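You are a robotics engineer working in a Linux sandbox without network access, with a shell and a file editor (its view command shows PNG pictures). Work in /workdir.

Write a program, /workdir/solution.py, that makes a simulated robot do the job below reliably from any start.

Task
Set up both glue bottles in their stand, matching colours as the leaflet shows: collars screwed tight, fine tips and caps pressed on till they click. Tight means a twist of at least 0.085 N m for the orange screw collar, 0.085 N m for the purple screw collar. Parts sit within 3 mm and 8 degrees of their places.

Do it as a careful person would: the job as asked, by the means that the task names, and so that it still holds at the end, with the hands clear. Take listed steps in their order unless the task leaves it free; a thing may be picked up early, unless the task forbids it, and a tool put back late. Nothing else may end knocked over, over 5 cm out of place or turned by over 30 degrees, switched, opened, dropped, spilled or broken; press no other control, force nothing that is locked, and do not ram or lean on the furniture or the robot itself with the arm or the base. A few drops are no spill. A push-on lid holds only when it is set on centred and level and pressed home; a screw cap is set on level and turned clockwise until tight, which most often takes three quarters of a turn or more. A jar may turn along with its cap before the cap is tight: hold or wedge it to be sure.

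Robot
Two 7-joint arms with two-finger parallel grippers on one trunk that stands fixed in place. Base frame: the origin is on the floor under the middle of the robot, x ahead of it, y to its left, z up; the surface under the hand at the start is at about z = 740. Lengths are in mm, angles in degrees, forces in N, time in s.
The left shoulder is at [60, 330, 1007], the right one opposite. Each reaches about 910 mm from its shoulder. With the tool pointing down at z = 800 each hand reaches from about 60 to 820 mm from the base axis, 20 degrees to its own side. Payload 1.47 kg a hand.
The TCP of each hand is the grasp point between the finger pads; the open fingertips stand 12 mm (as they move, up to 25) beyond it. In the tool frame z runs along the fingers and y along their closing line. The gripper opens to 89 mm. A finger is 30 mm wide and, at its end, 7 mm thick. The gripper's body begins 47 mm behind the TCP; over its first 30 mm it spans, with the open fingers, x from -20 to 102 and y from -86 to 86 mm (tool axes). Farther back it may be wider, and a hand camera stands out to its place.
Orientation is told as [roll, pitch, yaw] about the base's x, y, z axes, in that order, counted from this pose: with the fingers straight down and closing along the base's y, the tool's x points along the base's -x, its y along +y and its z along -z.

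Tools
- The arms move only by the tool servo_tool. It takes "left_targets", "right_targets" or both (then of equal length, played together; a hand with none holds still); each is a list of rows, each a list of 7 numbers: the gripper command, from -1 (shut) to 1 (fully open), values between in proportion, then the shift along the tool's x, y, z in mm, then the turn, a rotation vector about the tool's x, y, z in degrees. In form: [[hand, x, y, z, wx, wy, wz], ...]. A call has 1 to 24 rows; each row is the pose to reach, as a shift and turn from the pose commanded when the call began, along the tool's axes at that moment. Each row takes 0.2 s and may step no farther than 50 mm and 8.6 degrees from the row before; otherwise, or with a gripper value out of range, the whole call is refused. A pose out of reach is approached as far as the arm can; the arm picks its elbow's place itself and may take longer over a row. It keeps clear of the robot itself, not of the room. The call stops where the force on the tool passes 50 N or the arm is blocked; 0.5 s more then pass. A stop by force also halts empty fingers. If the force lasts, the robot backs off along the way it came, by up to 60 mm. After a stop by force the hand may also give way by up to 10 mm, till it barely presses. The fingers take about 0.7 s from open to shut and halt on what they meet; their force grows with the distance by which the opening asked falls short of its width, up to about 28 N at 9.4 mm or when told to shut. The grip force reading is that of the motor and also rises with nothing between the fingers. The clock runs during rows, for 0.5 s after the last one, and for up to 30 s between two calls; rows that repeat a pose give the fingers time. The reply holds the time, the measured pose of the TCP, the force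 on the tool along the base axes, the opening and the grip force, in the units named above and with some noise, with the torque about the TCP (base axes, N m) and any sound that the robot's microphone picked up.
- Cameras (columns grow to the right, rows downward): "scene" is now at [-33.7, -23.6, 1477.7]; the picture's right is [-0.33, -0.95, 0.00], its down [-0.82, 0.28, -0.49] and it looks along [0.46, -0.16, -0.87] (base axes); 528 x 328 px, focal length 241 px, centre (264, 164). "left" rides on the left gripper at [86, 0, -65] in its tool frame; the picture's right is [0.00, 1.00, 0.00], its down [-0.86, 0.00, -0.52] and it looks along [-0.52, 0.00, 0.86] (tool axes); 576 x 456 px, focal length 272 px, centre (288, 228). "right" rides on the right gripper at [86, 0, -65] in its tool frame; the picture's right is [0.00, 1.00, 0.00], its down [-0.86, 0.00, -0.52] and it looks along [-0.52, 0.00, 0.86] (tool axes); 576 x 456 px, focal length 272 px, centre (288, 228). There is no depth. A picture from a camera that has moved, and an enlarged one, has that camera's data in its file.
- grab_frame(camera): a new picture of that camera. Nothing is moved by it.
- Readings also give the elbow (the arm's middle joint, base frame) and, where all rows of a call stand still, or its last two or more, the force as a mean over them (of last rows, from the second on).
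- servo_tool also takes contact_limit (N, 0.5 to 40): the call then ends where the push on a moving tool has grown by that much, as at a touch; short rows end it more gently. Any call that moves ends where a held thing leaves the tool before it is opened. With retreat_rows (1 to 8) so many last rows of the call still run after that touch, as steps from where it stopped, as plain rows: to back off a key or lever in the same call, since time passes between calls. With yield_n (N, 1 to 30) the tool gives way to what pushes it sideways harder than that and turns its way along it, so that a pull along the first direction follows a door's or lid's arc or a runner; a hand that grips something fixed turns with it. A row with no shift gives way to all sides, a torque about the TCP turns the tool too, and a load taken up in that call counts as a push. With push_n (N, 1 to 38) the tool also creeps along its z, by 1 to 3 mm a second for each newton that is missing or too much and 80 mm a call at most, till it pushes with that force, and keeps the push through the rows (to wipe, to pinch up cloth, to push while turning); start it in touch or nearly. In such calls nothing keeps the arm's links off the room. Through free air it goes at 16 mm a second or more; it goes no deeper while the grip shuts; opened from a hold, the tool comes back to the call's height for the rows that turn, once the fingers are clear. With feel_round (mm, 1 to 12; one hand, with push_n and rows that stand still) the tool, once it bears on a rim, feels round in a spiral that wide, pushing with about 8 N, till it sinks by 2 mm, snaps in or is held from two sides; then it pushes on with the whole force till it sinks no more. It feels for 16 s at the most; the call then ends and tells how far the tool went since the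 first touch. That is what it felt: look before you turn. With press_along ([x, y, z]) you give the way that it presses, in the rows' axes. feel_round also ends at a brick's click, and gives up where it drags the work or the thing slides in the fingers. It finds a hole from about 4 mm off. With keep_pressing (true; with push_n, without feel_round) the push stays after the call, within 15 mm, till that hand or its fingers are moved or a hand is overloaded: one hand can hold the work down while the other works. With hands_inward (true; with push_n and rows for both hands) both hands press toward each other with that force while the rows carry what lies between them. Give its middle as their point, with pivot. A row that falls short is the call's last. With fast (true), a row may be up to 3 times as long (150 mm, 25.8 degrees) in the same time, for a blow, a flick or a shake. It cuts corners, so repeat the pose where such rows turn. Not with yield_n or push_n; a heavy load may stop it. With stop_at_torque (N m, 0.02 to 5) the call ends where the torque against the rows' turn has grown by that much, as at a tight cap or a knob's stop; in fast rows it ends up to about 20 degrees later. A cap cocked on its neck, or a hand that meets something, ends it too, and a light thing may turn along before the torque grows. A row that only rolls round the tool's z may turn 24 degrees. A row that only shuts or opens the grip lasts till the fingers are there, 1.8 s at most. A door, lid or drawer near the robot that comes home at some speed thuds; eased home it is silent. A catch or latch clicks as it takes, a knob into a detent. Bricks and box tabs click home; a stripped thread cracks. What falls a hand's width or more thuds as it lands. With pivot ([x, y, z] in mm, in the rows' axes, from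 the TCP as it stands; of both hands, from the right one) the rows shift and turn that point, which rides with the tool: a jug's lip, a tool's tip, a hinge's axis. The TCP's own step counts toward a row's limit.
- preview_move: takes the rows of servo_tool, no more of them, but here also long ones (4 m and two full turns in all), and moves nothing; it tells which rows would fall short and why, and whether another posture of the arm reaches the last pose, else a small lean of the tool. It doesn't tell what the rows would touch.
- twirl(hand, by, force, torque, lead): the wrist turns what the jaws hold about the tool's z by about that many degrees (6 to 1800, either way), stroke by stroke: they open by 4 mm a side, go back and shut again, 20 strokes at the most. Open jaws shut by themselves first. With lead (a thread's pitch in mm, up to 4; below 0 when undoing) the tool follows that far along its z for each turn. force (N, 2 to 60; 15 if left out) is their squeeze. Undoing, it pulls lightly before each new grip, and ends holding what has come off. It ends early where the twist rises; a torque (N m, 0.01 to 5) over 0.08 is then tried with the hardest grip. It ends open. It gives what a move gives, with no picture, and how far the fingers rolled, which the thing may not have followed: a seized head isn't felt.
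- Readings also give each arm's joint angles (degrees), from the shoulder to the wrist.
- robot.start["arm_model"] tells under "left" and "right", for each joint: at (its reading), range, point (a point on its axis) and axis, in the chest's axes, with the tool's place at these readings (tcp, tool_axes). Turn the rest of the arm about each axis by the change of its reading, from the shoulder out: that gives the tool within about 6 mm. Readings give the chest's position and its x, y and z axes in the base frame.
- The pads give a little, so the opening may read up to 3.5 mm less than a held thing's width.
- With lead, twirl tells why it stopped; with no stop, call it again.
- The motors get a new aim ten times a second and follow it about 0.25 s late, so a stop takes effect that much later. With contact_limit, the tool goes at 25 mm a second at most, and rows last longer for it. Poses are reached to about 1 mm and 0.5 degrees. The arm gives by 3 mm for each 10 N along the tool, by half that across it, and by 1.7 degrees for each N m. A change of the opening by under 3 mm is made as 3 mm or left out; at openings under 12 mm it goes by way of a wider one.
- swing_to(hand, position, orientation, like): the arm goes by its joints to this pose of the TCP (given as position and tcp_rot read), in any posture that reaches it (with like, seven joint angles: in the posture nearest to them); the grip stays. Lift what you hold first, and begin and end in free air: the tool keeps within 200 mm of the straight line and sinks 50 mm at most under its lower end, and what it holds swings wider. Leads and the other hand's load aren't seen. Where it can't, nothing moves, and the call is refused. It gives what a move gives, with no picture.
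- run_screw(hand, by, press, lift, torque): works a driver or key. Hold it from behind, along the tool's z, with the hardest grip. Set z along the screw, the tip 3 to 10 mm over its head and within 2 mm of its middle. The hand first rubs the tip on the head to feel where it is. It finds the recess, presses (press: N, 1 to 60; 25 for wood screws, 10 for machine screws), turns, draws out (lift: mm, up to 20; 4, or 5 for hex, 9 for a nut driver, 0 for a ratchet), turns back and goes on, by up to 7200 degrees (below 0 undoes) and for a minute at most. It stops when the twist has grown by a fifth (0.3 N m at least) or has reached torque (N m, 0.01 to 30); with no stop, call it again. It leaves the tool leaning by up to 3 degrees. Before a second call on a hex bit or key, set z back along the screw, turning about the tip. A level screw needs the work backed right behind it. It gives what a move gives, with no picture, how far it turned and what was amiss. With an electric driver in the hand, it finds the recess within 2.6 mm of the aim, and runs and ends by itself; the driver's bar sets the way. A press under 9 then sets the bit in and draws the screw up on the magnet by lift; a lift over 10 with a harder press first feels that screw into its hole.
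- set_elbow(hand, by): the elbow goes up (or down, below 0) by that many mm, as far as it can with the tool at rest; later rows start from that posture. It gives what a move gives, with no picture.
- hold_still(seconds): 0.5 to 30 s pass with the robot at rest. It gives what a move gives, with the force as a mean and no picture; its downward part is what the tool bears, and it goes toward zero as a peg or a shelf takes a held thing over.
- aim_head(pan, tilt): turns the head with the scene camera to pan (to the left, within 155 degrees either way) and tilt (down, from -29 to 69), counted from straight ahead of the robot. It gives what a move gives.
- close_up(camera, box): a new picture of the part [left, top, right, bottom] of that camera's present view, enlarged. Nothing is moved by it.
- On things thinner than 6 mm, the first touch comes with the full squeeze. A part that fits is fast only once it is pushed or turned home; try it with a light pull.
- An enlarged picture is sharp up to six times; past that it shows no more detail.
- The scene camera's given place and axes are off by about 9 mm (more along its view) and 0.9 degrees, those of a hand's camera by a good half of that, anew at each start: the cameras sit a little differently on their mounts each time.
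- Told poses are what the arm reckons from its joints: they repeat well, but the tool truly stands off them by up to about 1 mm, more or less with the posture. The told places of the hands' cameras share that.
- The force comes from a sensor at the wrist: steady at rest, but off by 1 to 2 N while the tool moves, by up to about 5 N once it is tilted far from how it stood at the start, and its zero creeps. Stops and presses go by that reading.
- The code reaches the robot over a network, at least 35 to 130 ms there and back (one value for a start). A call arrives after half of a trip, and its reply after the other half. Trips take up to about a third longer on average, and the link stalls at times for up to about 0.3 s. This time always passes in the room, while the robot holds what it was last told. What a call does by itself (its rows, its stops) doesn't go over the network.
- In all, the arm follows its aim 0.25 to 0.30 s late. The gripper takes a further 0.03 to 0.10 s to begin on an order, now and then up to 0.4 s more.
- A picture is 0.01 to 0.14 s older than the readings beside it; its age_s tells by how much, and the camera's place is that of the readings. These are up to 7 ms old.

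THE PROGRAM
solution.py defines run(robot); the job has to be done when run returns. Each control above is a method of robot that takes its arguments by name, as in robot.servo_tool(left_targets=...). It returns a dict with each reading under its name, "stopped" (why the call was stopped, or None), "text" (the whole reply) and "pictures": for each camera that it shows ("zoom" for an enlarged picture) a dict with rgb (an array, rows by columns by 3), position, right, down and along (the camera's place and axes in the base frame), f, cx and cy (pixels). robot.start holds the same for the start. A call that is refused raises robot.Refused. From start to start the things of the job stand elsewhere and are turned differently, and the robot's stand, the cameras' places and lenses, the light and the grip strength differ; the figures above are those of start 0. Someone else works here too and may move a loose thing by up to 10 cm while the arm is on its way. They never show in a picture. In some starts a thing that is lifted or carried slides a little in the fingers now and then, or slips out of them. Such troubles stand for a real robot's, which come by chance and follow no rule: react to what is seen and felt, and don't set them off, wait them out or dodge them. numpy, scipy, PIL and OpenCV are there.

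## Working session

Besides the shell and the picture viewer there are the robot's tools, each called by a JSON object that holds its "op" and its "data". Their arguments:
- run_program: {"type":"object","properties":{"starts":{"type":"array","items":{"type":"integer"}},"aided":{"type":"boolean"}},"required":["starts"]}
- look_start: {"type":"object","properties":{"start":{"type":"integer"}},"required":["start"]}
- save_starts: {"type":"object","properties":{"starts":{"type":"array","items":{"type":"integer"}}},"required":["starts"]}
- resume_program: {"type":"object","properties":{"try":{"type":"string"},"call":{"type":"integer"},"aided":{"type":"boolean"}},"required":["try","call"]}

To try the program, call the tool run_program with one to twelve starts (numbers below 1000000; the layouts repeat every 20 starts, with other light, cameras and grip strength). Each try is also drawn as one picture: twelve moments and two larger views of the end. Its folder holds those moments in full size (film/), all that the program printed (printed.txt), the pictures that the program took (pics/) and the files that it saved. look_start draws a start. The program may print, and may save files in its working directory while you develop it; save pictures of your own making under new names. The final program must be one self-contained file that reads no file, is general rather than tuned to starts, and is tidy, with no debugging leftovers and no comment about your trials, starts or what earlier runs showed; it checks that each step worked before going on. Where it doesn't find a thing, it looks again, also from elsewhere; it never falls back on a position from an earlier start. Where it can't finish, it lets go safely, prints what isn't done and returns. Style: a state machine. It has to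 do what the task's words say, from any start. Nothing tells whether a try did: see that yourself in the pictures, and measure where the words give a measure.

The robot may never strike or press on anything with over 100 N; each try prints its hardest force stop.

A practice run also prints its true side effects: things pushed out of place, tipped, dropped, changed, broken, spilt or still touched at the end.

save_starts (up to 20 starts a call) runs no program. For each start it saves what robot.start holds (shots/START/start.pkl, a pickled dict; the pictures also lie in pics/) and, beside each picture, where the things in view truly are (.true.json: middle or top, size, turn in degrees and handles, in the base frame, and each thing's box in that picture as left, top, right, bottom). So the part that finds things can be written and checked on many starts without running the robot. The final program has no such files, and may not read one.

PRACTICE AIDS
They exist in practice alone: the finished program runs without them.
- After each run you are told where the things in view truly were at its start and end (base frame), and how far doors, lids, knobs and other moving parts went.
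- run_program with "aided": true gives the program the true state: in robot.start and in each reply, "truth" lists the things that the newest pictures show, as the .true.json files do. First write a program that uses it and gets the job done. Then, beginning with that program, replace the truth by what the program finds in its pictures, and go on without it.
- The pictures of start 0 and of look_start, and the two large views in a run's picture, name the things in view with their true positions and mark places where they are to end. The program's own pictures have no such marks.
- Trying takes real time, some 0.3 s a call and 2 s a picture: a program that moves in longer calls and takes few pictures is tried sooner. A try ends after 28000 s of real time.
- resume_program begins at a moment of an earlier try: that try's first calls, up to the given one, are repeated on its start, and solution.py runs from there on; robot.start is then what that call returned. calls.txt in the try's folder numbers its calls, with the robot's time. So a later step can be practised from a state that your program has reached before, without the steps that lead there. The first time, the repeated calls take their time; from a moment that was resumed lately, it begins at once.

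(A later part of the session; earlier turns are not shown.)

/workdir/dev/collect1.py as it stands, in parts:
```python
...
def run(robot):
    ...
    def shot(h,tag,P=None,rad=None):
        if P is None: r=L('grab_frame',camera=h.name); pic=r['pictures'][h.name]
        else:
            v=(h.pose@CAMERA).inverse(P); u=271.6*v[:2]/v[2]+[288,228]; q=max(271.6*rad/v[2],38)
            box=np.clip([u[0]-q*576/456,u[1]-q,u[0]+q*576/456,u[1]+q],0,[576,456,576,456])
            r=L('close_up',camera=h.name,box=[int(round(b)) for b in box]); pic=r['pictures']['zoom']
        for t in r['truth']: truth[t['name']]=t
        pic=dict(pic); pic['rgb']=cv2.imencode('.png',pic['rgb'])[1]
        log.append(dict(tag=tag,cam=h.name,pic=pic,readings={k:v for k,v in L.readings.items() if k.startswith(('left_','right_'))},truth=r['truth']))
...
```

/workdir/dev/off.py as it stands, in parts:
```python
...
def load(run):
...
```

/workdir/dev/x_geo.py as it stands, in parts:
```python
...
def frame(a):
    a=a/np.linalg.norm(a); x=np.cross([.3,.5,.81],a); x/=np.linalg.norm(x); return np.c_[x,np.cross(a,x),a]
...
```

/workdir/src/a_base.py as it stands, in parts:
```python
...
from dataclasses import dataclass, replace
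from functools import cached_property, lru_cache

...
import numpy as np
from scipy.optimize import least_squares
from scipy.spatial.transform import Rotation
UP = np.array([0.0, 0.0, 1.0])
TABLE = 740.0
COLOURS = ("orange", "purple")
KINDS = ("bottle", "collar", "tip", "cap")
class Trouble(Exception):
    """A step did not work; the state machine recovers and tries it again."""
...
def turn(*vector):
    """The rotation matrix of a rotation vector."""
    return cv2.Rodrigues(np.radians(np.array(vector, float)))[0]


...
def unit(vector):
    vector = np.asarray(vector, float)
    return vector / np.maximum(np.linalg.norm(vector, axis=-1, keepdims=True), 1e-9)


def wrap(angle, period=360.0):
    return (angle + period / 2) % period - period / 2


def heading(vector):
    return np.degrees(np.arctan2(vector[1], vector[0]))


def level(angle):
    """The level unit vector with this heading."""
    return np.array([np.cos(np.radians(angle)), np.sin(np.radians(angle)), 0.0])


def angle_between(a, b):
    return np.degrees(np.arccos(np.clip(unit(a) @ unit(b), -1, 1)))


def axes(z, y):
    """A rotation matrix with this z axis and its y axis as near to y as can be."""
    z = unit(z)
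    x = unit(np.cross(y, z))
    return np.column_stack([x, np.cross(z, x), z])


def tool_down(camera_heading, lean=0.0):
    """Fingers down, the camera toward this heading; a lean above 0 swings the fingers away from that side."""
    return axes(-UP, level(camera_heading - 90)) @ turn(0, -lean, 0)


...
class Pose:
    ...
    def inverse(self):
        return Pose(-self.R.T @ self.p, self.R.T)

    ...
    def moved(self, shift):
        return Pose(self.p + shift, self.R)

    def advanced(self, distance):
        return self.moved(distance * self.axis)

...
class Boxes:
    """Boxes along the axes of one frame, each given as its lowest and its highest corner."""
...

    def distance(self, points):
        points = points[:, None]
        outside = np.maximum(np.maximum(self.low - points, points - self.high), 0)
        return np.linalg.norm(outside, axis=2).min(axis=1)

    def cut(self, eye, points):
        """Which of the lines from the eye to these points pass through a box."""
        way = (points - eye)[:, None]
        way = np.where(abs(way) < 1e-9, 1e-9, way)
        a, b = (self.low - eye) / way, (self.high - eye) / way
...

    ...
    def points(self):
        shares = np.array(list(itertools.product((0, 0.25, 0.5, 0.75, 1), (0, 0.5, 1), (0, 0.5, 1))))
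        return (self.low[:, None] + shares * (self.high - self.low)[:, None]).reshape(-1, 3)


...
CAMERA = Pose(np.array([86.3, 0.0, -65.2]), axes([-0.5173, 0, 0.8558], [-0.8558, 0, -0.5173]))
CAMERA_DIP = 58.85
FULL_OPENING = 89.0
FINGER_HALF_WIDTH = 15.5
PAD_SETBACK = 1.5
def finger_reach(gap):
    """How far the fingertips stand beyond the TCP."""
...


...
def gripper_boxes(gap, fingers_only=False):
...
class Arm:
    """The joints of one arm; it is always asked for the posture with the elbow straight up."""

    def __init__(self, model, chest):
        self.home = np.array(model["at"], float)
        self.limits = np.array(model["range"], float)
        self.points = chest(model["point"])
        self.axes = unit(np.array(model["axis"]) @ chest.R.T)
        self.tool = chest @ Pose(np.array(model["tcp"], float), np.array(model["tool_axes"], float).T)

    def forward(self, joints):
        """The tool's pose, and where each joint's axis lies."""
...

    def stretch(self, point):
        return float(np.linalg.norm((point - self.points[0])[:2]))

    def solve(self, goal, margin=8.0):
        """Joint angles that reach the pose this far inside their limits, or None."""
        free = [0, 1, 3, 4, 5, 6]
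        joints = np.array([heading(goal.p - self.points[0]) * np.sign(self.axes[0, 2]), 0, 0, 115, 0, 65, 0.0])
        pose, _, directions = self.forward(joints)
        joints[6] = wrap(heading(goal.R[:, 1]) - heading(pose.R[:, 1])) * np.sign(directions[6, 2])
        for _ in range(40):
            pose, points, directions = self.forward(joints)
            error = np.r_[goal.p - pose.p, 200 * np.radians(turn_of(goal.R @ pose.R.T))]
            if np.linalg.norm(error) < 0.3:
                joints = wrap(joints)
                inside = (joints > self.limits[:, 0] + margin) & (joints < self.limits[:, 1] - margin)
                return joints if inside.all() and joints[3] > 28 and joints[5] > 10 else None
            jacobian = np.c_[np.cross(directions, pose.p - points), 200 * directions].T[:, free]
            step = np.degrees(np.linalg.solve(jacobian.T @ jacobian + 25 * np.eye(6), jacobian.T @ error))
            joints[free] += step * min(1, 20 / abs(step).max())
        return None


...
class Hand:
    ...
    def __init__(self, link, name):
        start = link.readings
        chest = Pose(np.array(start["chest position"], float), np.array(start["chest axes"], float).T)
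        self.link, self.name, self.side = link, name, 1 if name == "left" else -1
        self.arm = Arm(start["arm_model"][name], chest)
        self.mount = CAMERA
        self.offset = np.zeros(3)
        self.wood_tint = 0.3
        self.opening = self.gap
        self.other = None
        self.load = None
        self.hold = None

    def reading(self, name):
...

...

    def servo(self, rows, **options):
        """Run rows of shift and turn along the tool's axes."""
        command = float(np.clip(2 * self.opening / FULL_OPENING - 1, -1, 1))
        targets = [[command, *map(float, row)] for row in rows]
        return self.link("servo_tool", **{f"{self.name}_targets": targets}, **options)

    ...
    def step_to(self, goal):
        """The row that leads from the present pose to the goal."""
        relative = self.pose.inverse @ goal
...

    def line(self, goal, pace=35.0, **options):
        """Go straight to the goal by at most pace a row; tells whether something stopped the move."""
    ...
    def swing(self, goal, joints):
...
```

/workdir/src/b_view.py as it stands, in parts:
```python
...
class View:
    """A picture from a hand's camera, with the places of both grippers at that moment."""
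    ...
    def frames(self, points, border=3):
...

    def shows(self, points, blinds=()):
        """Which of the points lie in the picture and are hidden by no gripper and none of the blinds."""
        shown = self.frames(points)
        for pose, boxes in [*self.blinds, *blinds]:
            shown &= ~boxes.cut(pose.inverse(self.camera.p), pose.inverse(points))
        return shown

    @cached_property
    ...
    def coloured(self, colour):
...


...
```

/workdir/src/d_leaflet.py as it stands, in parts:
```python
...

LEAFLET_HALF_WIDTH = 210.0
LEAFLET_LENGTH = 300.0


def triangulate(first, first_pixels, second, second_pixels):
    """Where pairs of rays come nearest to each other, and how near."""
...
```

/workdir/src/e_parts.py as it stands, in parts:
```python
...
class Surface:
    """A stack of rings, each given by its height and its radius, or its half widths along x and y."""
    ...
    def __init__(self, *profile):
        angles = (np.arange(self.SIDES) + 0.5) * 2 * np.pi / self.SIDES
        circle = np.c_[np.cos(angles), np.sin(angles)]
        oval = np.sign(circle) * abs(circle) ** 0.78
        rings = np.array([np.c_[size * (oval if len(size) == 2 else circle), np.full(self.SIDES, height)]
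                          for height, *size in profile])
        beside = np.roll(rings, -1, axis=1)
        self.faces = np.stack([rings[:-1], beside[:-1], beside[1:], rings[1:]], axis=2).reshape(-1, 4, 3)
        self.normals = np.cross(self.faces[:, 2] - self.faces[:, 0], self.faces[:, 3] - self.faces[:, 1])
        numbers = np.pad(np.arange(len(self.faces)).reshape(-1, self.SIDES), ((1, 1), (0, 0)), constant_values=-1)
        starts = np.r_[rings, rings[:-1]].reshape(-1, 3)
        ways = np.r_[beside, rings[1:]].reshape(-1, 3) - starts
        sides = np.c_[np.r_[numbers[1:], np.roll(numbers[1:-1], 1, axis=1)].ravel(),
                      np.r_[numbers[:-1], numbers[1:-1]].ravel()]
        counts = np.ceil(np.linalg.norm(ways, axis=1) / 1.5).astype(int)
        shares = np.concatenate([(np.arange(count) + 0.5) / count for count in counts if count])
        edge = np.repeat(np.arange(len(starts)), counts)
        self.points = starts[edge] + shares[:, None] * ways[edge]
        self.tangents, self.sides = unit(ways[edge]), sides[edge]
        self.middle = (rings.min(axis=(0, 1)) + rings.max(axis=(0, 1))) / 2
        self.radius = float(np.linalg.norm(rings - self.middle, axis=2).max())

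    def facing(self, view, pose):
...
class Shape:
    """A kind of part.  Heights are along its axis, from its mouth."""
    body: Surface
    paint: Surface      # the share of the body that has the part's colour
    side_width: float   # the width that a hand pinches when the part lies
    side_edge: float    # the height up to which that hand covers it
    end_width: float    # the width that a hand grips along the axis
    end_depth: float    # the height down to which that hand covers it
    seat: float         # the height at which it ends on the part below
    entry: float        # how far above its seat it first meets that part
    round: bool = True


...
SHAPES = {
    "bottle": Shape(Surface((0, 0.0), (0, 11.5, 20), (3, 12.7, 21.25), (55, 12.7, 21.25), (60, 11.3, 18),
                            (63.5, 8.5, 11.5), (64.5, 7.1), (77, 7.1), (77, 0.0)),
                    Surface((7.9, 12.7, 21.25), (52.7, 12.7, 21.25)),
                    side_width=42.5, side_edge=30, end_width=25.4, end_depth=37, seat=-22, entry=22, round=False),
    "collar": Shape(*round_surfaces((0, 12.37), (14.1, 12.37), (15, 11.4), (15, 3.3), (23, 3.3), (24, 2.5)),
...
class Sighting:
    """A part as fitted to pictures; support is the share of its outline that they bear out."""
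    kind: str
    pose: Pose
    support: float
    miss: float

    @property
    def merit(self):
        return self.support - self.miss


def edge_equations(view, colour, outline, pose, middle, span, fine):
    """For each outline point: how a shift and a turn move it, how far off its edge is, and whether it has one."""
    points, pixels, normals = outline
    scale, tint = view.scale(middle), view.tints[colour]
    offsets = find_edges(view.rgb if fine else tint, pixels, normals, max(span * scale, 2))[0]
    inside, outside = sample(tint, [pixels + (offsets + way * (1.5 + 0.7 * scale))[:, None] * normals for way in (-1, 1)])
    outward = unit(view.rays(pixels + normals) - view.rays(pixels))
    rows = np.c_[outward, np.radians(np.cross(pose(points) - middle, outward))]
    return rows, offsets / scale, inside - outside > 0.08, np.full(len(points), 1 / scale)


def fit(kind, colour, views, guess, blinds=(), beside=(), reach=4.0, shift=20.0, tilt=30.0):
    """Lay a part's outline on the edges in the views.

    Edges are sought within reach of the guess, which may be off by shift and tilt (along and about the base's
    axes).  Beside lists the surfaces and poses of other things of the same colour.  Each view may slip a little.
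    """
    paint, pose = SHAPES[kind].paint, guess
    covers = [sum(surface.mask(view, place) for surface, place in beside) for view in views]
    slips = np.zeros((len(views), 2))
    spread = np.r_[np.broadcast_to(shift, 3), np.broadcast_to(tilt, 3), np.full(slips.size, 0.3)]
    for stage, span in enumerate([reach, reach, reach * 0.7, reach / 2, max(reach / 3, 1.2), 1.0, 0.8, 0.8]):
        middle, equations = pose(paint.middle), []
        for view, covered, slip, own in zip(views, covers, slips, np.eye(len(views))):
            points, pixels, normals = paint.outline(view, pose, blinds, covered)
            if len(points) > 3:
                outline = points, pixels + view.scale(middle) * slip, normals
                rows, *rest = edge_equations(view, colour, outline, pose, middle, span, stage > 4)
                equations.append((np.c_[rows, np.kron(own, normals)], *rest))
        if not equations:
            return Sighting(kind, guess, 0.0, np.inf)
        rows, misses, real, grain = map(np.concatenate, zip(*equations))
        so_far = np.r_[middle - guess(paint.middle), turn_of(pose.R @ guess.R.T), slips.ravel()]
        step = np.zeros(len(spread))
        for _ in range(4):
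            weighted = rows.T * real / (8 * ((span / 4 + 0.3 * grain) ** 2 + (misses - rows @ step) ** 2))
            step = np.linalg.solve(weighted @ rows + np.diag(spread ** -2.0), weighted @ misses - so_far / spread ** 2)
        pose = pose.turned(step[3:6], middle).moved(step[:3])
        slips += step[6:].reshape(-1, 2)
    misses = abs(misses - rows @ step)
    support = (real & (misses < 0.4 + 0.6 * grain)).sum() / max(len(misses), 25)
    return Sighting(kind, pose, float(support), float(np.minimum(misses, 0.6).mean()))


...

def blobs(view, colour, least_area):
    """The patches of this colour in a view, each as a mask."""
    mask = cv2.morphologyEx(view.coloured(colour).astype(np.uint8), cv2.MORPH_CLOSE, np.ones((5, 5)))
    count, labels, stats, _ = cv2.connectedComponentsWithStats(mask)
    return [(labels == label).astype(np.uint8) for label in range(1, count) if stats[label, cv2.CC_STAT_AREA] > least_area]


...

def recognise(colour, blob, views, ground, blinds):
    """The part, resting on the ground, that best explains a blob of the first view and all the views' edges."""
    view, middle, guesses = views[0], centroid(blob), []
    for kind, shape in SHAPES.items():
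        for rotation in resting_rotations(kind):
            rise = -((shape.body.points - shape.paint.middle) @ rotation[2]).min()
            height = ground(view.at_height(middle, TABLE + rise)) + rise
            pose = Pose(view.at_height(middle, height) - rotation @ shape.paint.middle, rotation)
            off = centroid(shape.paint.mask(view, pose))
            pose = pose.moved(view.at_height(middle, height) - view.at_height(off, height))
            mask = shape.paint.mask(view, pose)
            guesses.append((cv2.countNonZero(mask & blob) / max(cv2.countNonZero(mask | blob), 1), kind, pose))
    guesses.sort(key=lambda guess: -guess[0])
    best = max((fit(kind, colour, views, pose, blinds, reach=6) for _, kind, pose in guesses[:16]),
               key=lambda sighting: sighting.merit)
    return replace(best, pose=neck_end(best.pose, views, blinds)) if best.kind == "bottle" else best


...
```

```bash
cd /workdir && python3 - <<'E'
import re
def sub(path,old,new,count=1):
    s=open(path).read(); assert s.count(old)>=1,(path,old); open(path,'w').write(s.replace(old,new,count))
A='src/a_base.py'
sub(A,"from functools import","from enum import Enum, auto\nfrom functools import")
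sub(A,'''    def distance(self, points):
        points = points[:, None]
        outside = np.maximum(np.maximum(self.low - points, points - self.high), 0)
        return np.linalg.norm(outside, axis=2).min(axis=1)
''','''    def distance(self, points, limit=40.0):
        """How near the nearest of the points comes to a box, up to a limit."""
        near = ((points > self.low.min(axis=0) - limit) & (points < self.high.max(axis=0) + limit)).all(axis=1)
        outside = np.maximum(np.maximum(self.low - points[near, None], points[near, None] - self.high), 0)
        return float(np.sqrt(np.einsum("ijk,ijk->ij", outside, outside).min(initial=limit ** 2)))
''')
sub(A,'''        shares = np.array(list(itertools.product((0, 0.25, 0.5, 0.75, 1), (0, 0.5, 1), (0, 0.5, 1))))
        return (self.low[:, None] + shares * (self.high - self.low)[:, None]).reshape(-1, 3)
''','''        """Points along the edges of the boxes."""
        edges = [np.linspace(corner, np.where(np.arange(3) == along, high, corner), int((high - low)[along] / 12) + 2)
                 for low, high in zip(self.low, self.high) for corner in itertools.product(*zip(low, high))
                 for along in range(3) if corner[along] == low[along]]
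        return np.unique(np.concatenate(edges), axis=0)


def separation(first, second):
    """The distance between two bodies, each a pose with its boxes."""
    relative = first[0].inverse @ second[0]
    return min(first[1].distance(relative(second[1].points)), second[1].distance(relative.inverse(first[1].points)))


def in_sight(eye, points, bodies):
    """Which of the points none of the bodies hides from the eye."""
    hidden = np.zeros(len(points), bool)
    for pose, boxes in bodies:
        hidden |= boxes.cut(pose.inverse(eye), pose.inverse(points))
    return ~hidden
''')
sub(A,'''    """The joints of one arm; it is always asked for the posture with the elbow straight up."""''','''    """The joints of one arm."""''')
sub(A,'''    def stretch(self, point):
        return float(np.linalg.norm((point - self.points[0])[:2]))

    def solve(self, goal, margin=8.0):
        """Joint angles that reach the pose this far inside their limits, or None."""
        free = [0, 1, 3, 4, 5, 6]
        joints = np.array([heading(goal.p - self.points[0]) * np.sign(self.axes[0, 2]), 0, 0, 115, 0, 65, 0.0])
        pose, _, directions = self.forward(joints)
        joints[6] = wrap(heading(goal.R[:, 1]) - heading(pose.R[:, 1])) * np.sign(directions[6, 2])
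        for _ in range(40):
''','''    def stretch(self, point):
        return float(np.linalg.norm((point - self.points[0])[:2]))

    def bearing(self, point):
        return heading(point - self.points[0])

    def solve(self, goal, near=None):
        """Joint angles that reach the pose, or None: near given ones, else with the elbow up and clear of all limits."""
        free, margin = [0, 1, 3, 4, 5, 6], 12 if near is None else 0
        if near is None:
            near = np.array([self.bearing(goal.p) * np.sign(self.axes[0, 2]), 0, 0, 115, 0, 65, 0])
            pose, _, directions = self.forward(near)
            near[6] = wrap(heading(goal.R[:, 1]) - heading(pose.R[:, 1])) * np.sign(directions[6, 2])
        joints = np.array(near, float)
        for _ in range(30):
''')
sub(A,"return joints if inside.all() and joints[3] > 28 and joints[5] > 10 else None","return joints if inside.all() and joints[3] > 16 + margin and joints[5] > margin else None")
sub(A,'''        self.other = None
        self.load = None
        self.hold = None
''','''        self.other = None
        self.load = None    # the part that it carries
        self.hold = None    # that part's pose in the tool's frame
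''')
sub(A,'''    def servo(self, rows, **options):''','''    @property
    def push(self):
        return float(self.reading("ft_force")[2])

    @property
    def twist(self):
        return float(self.reading("torque")[2])

    def bodies(self, pose, opening=None):
        """The gripper and its load with the tool at this pose."""
        gripper = pose, gripper_boxes(round(opening or self.gap))
        return [gripper, (pose @ self.hold, self.load.shape.body.box)] if self.load else [gripper]

    def servo(self, rows, **options):''')
B='src/b_view.py'
sub(B,'''        shown = self.frames(points)
        for pose, boxes in [*self.blinds, *blinds]:
            shown &= ~boxes.cut(pose.inverse(self.camera.p), pose.inverse(points))
        return shown
''','''        return self.frames(points) & in_sight(self.camera.p, points, [*self.blinds, *blinds])
''')
D='src/d_leaflet.py'
sub(D,'''LEAFLET_HALF_WIDTH = 210.0
LEAFLET_LENGTH = 300.0


''','')
P='src/e_parts.py'
sub(P,'''        self.middle = (rings.min(axis=(0, 1)) + rings.max(axis=(0, 1))) / 2
        self.radius = float(np.linalg.norm(rings - self.middle, axis=2).max())
''','''        self.rings, self.top = rings, rings[-1, 0, 2]
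        self.box = Boxes([(rings.min(axis=(0, 1)), rings.max(axis=(0, 1)))])
        self.middle = (self.box.low[0] + self.box.high[0]) / 2

    def widths(self, heights, direction):
        return np.interp(heights, self.rings[:, 0, 2], 2 * (self.rings[:, :, :2] @ unit(direction[:2])).max(axis=1))
''')
sub(P,'''    side_width: float   # the width that a hand pinches when the part lies
    side_edge: float    # the height up to which that hand covers it
    end_width: float    # the width that a hand grips along the axis
    end_depth: float    # the height down to which that hand covers it
''','''    side_edge: float    # the height up to which a hand covers it that grips it from the side
    end_depth: float    # the height down to which a hand covers it that grips it along its axis
''')
s=open(P).read()
s=re.sub(r'side_width=[\d.]+, ','',s); s=re.sub(r'end_width=[\d.]+, ','',s); open(P,'w').write(s)
sub(P,'''def fit(kind, colour, views, guess, blinds=(), beside=(), reach=4.0, shift=20.0, tilt=30.0):''','''def fit(kind, colour, views, guess, blinds=(), beside=(), reach=4.0, shift=20.0, tilt=30.0, frame=np.eye(3)):''')
sub(P,'''(along and about the base's
    axes).''','''(along and about the frame's
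    axes).''')
sub(P,'''    spread = np.r_[np.broadcast_to(shift, 3), np.broadcast_to(tilt, 3), np.full(slips.size, 0.3)]
''','''    prior = block_diag(frame / np.square(shift) @ frame.T, frame / np.square(tilt) @ frame.T, np.eye(slips.size) / 0.3 ** 2)
''')
sub(P,"step = np.zeros(len(spread))","step = np.zeros(len(prior))")
sub(P,"np.linalg.solve(weighted @ rows + np.diag(spread ** -2.0), weighted @ misses - so_far / spread ** 2)","np.linalg.solve(weighted @ rows + prior, weighted @ misses - prior @ so_far)")
sub(A,"from scipy.optimize","from scipy.linalg import block_diag\nfrom scipy.optimize")
sub(P,'''def blobs(view, colour, least_area):
    """The patches of this colour in a view, each as a mask."""
    mask = cv2.morphologyEx(view.coloured(colour).astype(np.uint8), cv2.MORPH_CLOSE, np.ones((5, 5)))
''','''def blobs(view, colour, least_area, known):
    """The patches of this colour in a view that none of the known surfaces explains, each as a mask."""
    mask = cv2.morphologyEx(view.coloured(colour).astype(np.uint8), cv2.MORPH_CLOSE, np.ones((5, 5)))
    for surface, pose in known:
        mask &= 1 - cv2.dilate(surface.mask(view, pose), np.ones((13, 13)))
''')
sub(P,"def recognise(colour, blob, views, ground, blinds):","def recognise(colour, blob, views, ground, blinds, beside):")
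sub(P,"fit(kind, colour, views, pose, blinds, reach=6)","fit(kind, colour, views, pose, blinds, beside, reach=6)")
E
cat > src/f_scene.py <<'E'


# ------------------------------------------------------------------------------- what is where on the table

BOARD_LOW, BOARD_HIGH, BOARD_TOP = np.array([-165, -290]), np.array([95, 290]), -28.0
STAND_BOXES = Boxes([((-28, -75, BOARD_TOP), (28, 75, 0)), ((-36, -83, BOARD_TOP), (36, 83, -14))])
PEG_BOXES = Boxes([((x - half, y - half, BOARD_TOP), (x + half, y + half, -19))
                   for x, y, half in ((-75, -150, 3), (15, -150, 4.5), (-70, 225, 3), (15, 235, 4.5))])
LEAFLET_BOXES = Boxes([((-150, -240, 0), (3, 240, 310))])
TRUNK = Pose(np.zeros(3), np.eye(3)), Boxes([((-150, -220, 700), (150, 220, 1300))])
RING = Surface((0, 0.0), (0, 19, 27.5), (0.3, 19, 27.5), (0.3, 0.0))


@dataclass(eq=False)
class Part:
    colour: str
    kind: str
    pose: Pose = None       # None while it is carried or lost
    fitted: bool = False
    tight: bool = False     # it has taken its twist, or its press
    tries: int = 0

    def __str__(self):
        return f"{self.colour} {self.kind}"

    @property
    def shape(self):
        return SHAPES[self.kind]

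    @property
    def middle(self):
        return self.pose(self.shape.paint.middle)


class Scene:
    """What is known of the things on the table, and how much room they leave."""

    def __init__(self):
        self.stand = None
        self.leaflet = None
        self.parts = {(colour, kind): Part(colour, kind) for kind in KINDS for colour in COLOURS}

    def placed(self, but=()):
        return [part for part in self.parts.values() if part.pose and part not in but]

    def stack(self, part):
        """The parts that belong under this one, from the bottom up, and itself."""
        return [self.parts[part.colour, kind] for kind in KINDS[:KINDS.index(part.kind) + 1]]

    def socket(self, colour):
        return self.stand @ Pose(SOCKETS[colour], np.eye(3))

    def seat(self, part):
        """Where the part is to end."""
        below = self.socket(part.colour) if part.kind == "bottle" else self.stack(part)[-2].pose
        return Pose(below.advanced(part.shape.seat).p, self.stand.R)

    def ground(self, points, margin=0.0):
        """The height of table, board or stand under the points, with their edges taken a margin farther out."""
        place = self.stand.inverse(points)[..., :2]
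        on_board = ((place > BOARD_LOW - margin) & (place < BOARD_HIGH + margin)).all(axis=-1)
        on_stand = (abs(place) < STAND_BOXES.high[0, :2] + margin).all(axis=-1)
        return self.stand.p[2] + np.select([on_stand, on_board], [0, BOARD_TOP], -STAND_HEIGHT)

    def height(self, points, margin=0.0):
        """How far the lowest of the points is above the ground."""
        return float((points[:, 2] - self.ground(points, margin)).min())

    def fixtures(self):
        known = [(self.stand, STAND_BOXES), (self.stand, PEG_BOXES), (self.leaflet, LEAFLET_BOXES)]
        return [(pose, boxes) for pose, boxes in known if pose]

    def blinds(self, but=()):
        """What may hide a part from a camera."""
        return self.fixtures() + [(part.pose, part.shape.body.box) for part in self.placed(but)
                                  if part.fitted or part.kind == "bottle"]

    def alike(self, colour, but=()):
        """The known surfaces of this colour."""
        return [(RING, self.socket(colour))] + [(part.shape.paint, part.pose) for part in self.placed(but)
                                                if part.colour == colour]

    def room(self, hand, pose, opening=None, but=()):
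        """How near the hand and its load would come to anything but the ground."""
        others = [TRUNK, *self.fixtures(), *hand.other.bodies(hand.other.pose)]
        cloud = np.concatenate([np.zeros((0, 3))] + [part.pose(part.shape.body.points[::7]) for part in self.placed(but)])
        return min(min(boxes.distance(place.inverse(cloud)), *(separation((place, boxes), other) for other in others))
                   for place, boxes in hand.bodies(pose, opening))

    def free_air(self, hand, pose, opening=None):
        """The same, and also above every loose part, wherever it may have got to."""
        tallest = max((part.shape.body.top for part in self.parts.values() if not part.fitted and part is not hand.load),
                      default=0)
        lowest = min(place(boxes.points)[:, 2].min() for place, boxes in hand.bodies(pose, opening))
        return min(lowest - (TABLE + STAND_HEIGHT + BOARD_TOP + tallest), self.room(hand, pose, opening))


# -------------------------------------------------------------------------------------------------- moving

TRAVEL_HEIGHTS = (0, 850, 880, 910, 945, 980, 1020, 1070)
AIR = 12.0


def lifted(pose, height, way):
    return pose.moved(way * max(height - pose.p[2], 0) / way[2])


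def passable(scene, hand, low, high):
    """Whether the straight way up from a pose is nowhere tighter than that pose."""
    shares = np.linspace(0, 1, int(np.linalg.norm(high.p - low.p) / 25) + 2)[1:]
    need = min(scene.room(hand, low), AIR) - 2
    return high.p[2] == low.p[2] or all(scene.room(hand, low.moved(share * (high.p - low.p))) > need for share in shares)


def plan_route(scene, hand, goal):
    """Where to rise to, where to swing to and with which joint angles, so that the goal lies straight ahead."""
    here, arm = hand.pose, hand.arm
    if arm.solve(goal) is None:
        raise Trouble(f"the {hand.name} hand cannot reach the pose")
    for height, upright in itertools.product(TRAVEL_HEIGHTS, (False, True)):
        start, end = (lifted(pose, height, UP if upright else -pose.axis) for pose in (here, goal))
        first, last = arm.solve(start, hand.joints), arm.solve(end)
        if first is None or last is None or min(scene.free_air(hand, start), scene.free_air(hand, end)) < AIR:
            continue
        sweep = abs(last - first).sum()
        shares = np.linspace(0, 1, int(sweep / 15) + 3)[1:-1]
        margins = AIR + np.sin(np.pi * shares) * min(sweep / 8, 15)
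        path = (arm.forward(first + share * (last - first))[0].moved(-hand.offset) for share in shares)
        if (all(scene.free_air(hand, pose) > margin for pose, margin in zip(path, margins))
                and passable(scene, hand, here, start) and passable(scene, hand, goal, end)):
            return start, end, last
    raise Trouble(f"the {hand.name} hand finds no clear way")


def travel(scene, hand, goal):
    start, end, joints = plan_route(scene, hand, goal)
    stopped = start.p[2] > hand.pose.p[2] + 1 and hand.line(start)
    stopped = stopped or hand.swing(end, joints)["stopped"]
    stopped = stopped or (end.p[2] > goal.p[2] + 1 and hand.line(goal))
    if hand.load and hand.gap < 3:
        raise Trouble(f"the {hand.load} slipped out")
    if stopped or np.linalg.norm(hand.pose.p - goal.p) > 8:
        raise Trouble(f"the {hand.name} hand was stopped on its way")


def travel_to_any(scene, hand, goals):
    """Go to the first of the goals that has a clear way; tells whether one had."""
    for goal in goals:
        before = hand.pose
        try:
            travel(scene, hand, goal)
            return True
        except Trouble:
            if np.linalg.norm(hand.step_to(before)) > 1 and scene.free_air(hand, hand.pose) < AIR / 2:
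                raise
    return False


def park(scene, hand):
    place = Pose(np.array([330.0, 470.0 * hand.side, 1020.0]), tool_down(0))
    if np.linalg.norm(hand.step_to(place)) > 20:
        travel(scene, hand, place)


# ------------------------------------------------------------------------------------------------- looking

def aim(point, camera_heading, elevation, distance):
    """The tool's pose that has the point in the middle of its camera's view."""
    camera = Pose(np.zeros(3), tool_down(camera_heading, CAMERA_DIP - elevation)) @ CAMERA
    return Pose(point - distance * camera.axis, camera.R) @ CAMERA.inverse


def look(hand, point=None, radius=None):
    """The whole view of the hand's camera, or an enlarged one round a point."""
    if point is None:
        return View(hand, hand.link("grab_frame", camera=hand.name)["pictures"][hand.name])
    lens = hand.link.robot.start["pictures"][hand.name]
    size = np.array(np.shape(lens["rgb"])[1::-1])
    seen = (hand.pose @ hand.mount).inverse(point)
    half = size * np.clip(lens["f"] * radius / seen[2] / size[1], 1 / 12, 1 / 2)
    middle = np.clip(lens["f"] * seen[:2] / seen[2] + [lens["cx"], lens["cy"]], half, size - half)
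    box = np.round(np.r_[middle - half, middle + half]).astype(int).tolist()
    return View(hand, hand.link("close_up", camera=hand.name, box=box)["pictures"]["zoom"])


def viewpoints(scene, hand, points, places, but=()):
    """Poses for the places (heading, elevation, distance), in their order but those that show the points best first."""
    bodies = scene.blinds(but) + hand.other.bodies(hand.other.pose)[:1]
    middle = (points.min(axis=0) + points.max(axis=0)) / 2
    poses = [aim(middle, *place) for place in places]
    shares = [in_sight((pose @ hand.mount).p, points, bodies).mean() for pose in poses]
    for index in np.argsort(np.linspace(0, 0.25, len(poses)) - shares):
        if shares[index] > 0.2 and scene.free_air(hand, poses[index]) > AIR + 3:
            yield poses[index]


def look_twice(scene, hand, points, radius, places, but=()):
    """Two enlarged views of the points from different sides."""
    park(scene, hand.other)
    if hand.opening < FULL_OPENING:
        hand.grip(FULL_OPENING)
    views = []
    for _ in range(2):
        goals = (pose for pose in viewpoints(scene, hand, points, places, but)
                 if all(50 < abs(wrap(heading(pose.R[:, 1]) - heading(view.tool.R[:, 1]))) < 125 for view in views))
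        if not travel_to_any(scene, hand, goals):
            raise Trouble(f"the {hand.name} hand finds no place to look from")
        views.append(look(hand, (points.min(axis=0) + points.max(axis=0)) / 2, radius))
    return views


# --------------------------------------------------------------------------------------------------- grips

FLOOR_GAP = 0.9


@dataclass(frozen=True)
class Grip:
    """A way to take a part: its pose in the tool's frame, its width between the pads and the opening before."""
    hold: Pose
    width: float
    opening: float


def pinch(shape, hold):
    """The width of a part between the pads, and the length of its axis along which they bear on it."""
    heights = np.arange(0.25, shape.body.top, 0.5)
    widths, axis = shape.body.widths(heights, hold.R[1]), hold(np.outer(heights, UP))
    between = (abs(axis[:, 0]) < FINGER_HALF_WIDTH) & (axis[:, 2] < finger_reach(widths.max()) - PAD_SETBACK)
    width = widths[between].max(initial=0)
    return width, (between & (widths > width - 1.2)).sum() / 2


def end_pose(shape, pose, closing, depth):
    """The tool along the axis of a part, its fingertips at this height of it."""
    reach = finger_reach(shape.body.widths(depth + 1, closing @ pose.R))
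    return Pose(pose.advanced(depth + reach).p, axes(-pose.axis, closing))


def end_poses(part):
    """Poses of the tool along the axis of a standing part, each with a cost."""
    shape, pose = part.shape, part.pose
    for spin, extra in itertools.product(range(0, 360, 15 if shape.round else 90), (0, 3, 6)):
        closing = pose.R @ level(spin)
        yield end_pose(shape, pose, closing, shape.end_depth + extra), extra + (not shape.round) * 6 * abs(level(spin)[1])


def side_poses(scene, part):
    """Poses of the tool across a part's mouth end, as deep as the ground lets them, each with a cost."""
    shape, pose = part.shape, part.pose
    across = heading(pose.axis) + 90
    for angle in range(0, 360, 180 if 15 < pose.tilt < 165 else 30):
        for lean, extra, bite in itertools.product((0, 12, -12, 25, -25, 45, -45), (0, -1.5, 2, 8), (12, 4)):
            rotation = axes(-UP, level(across + angle)) @ turn(0, lean, 0)
            along = pose.axis @ rotation
            width = shape.body.widths(shape.side_edge, rotation[:, 1] @ pose.R)
            corner = np.array([np.sign(along[0]) * FINGER_HALF_WIDTH, 0, finger_reach(width) - bite])
            tool = Pose(pose.advanced(shape.side_edge + extra).p - rotation @ corner, rotation)
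            rise = max(FLOOR_GAP - scene.height(tool(gripper_boxes(round(width)).points), 2), 0)
            if abs(along[0]) > 0.55:
                yield tool.moved(rise * UP), (10 + abs(lean) / 5 + 15 * abs(along[2]) + abs(extra) + 4 * (along[0] > 0)
                                              + 2 * max(5 - bite + rise, 0))


def takeover(shape, hold, gap):
    """The grips along its axis that another hand can get on a held part, the best first."""
    giver = Pose(np.zeros(3), np.eye(3)), gripper_boxes(round(gap))
    closings = [level(90), level(-90)] if shape.round else [hold.R @ level(spin) for spin in (0, 180, 90, 270)]
    for extra, closing in itertools.product(np.arange(0.5, 9, 1.0), closings):
        tool = end_pose(shape, hold, closing, shape.end_depth + extra)
        width, length = pinch(shape, tool.inverse @ hold)
        if length >= 2.5 and all(separation(giver, (tool, gripper_boxes(round(each)))) > 2.8 for each in (width, width + 14)):
            yield Grip(tool.inverse @ hold, width, width + 14)


def tool_over(seat, shape, hold, camera_heading, height=0.0):
    """The tool's pose that holds a part upright at a height over its seat, with the camera toward a heading."""
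    across = tool_down(camera_heading) @ hold.R[:, 1]
    if not shape.round:
        across = np.copysign(1, across @ seat.R[:, 1]) * seat.R[:, 1]
    return Pose(seat.p + height * UP, axes(UP, across)) @ hold.inverse


def plan_pick(scene, hands, part):
    """The hand and the grip with which to pick a part up, and whether it can go on to its seat from that grip."""
    shape, options = part.shape, []
    poses = [*end_poses(part)] if part.pose.tilt < 40 else []
    for (tool, cost), spare in itertools.product(poses + [*side_poses(scene, part)], (14, 8)):
        hold = tool.inverse @ part.pose
        width, length = pinch(shape, hold)
        grip = Grip(hold, width, width + spare)
        floor = min(scene.height(tool(gripper_boxes(round(gap)).points), 2) for gap in (width, grip.opening))
        if length >= 4 and floor > FLOOR_GAP - 0.1:
            options += [(cost + (14 - spare) / 2 + hand_cost(scene, hand, part, tool), hand, tool, grip) for hand in hands]
    options.sort(key=lambda option: option[0])
    for must_go_on, least_room in ((True, 8), (True, 3), (False, 3), (False, 1)):
        for _, hand, tool, grip in options:
            if (scene.room(hand, tool, grip.opening, [part]) > least_room
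                    and scene.room(hand, tool.advanced(-25), grip.opening, [part]) > least_room
                    and hand.arm.solve(tool) is not None and hand.arm.solve(tool.advanced(-80)) is not None
                    and (not must_go_on or goes_on(scene, hand, part, grip))):
                return hand, grip, must_go_on
    raise Trouble(f"no grip fits the {part} where it lies")


def along_fingers(hold):
    return hold.axis[2] < -0.75


def hand_cost(scene, hand, part, tool):
    """Long reaches to the part and to its seat count against a hand, and so does a wrist turned far round."""
    fitter = hand if along_fingers(tool.inverse @ part.pose) else hand.other
    stretches = np.array([hand.arm.stretch(tool.p), fitter.arm.stretch(scene.seat(part).p)])
    wrist = abs(wrap(heading(tool.R[:, 0]) - hand.arm.bearing(tool.p)))
    return (np.maximum(stretches - 520, 0) ** 2).sum() / 2500 + stretches[0] / 200 + (wrist / 110) ** 2


def goes_on(scene, hand, part, grip):
    """Whether the hand can fit a part so held, or hand it to the other for that."""
    if not along_fingers(grip.hold):
        hand, grip = hand.other, next(takeover(part.shape, grip.hold, grip.width), None)
    return grip is not None and hand.arm.solve(tool_over(scene.seat(part), part.shape, grip.hold, 0, 60)) is not None


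def offers(scene, giver):
    """Poses in which the giver can hold its load out over the board, each with the other hand's grip on it."""
    shape, taker = giver.load.shape, giver.other
    for grip in itertools.islice(takeover(shape, giver.hold, giver.gap), 4):
        relative = giver.hold @ grip.hold.inverse
        between = axes(relative.axis + UP, relative.axis - UP)
        for yaw, height, ahead in itertools.product((0, 25, -25), (95, 125, 160), (-125, -150)):
            rotation = axes(-UP, level(90 * giver.side + yaw)) @ between.T
            place = np.array([scene.stand.p[0] + ahead, 0, scene.stand.p[2] + height])
            pose = Pose(place - rotation @ giver.hold.p, rotation)
            taking = [(pose @ relative).advanced(-back) for back in (0, 70)]
            if (scene.free_air(giver, pose) > AIR + 3 and scene.free_air(taker, taking[0], grip.opening) > AIR + 3
                    and all(taker.arm.solve(each) is not None for each in taking)):
                yield pose


def resting_places(scene, hand):
    """Poses of the tool that rest its load on the board, standing or lying as it is held, the roomiest first."""
    shape, options = hand.load.shape, []
    for x, y, angle in itertools.product((-115, -85), range(-240, 241, 40), (90 * hand.side, 0)):
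        held = tool_down(angle) @ hand.hold.R
        axis = UP if along_fingers(hand.hold) else level(heading(held[:, 2]))
        across = held[:, 1] if along_fingers(hand.hold) or not shape.round else np.cross(UP, axis)
        pose = Pose(scene.stand([x, y, 0]), axes(axis, across)).advanced(-shape.body.middle[2])
        if shape.round:
            pose = Pose(pose.p, turn(*unit(np.cross(held[:, 2], axis)) * angle_between(held[:, 2], axis)) @ held)
        tool = pose @ hand.hold.inverse
        drop = min(scene.height(pose(shape.body.points)), scene.height(tool(gripper_boxes(round(hand.gap)).points)))
        tool = tool.moved(-drop * UP)
        options.append((abs(tool.p[1]) / 30 - scene.room(hand, tool, hand.gap + 14), len(options), tool))
    return [tool for *_, tool in sorted(options) if hand.arm.solve(tool) is not None]
E
```

```text
(no output)
```

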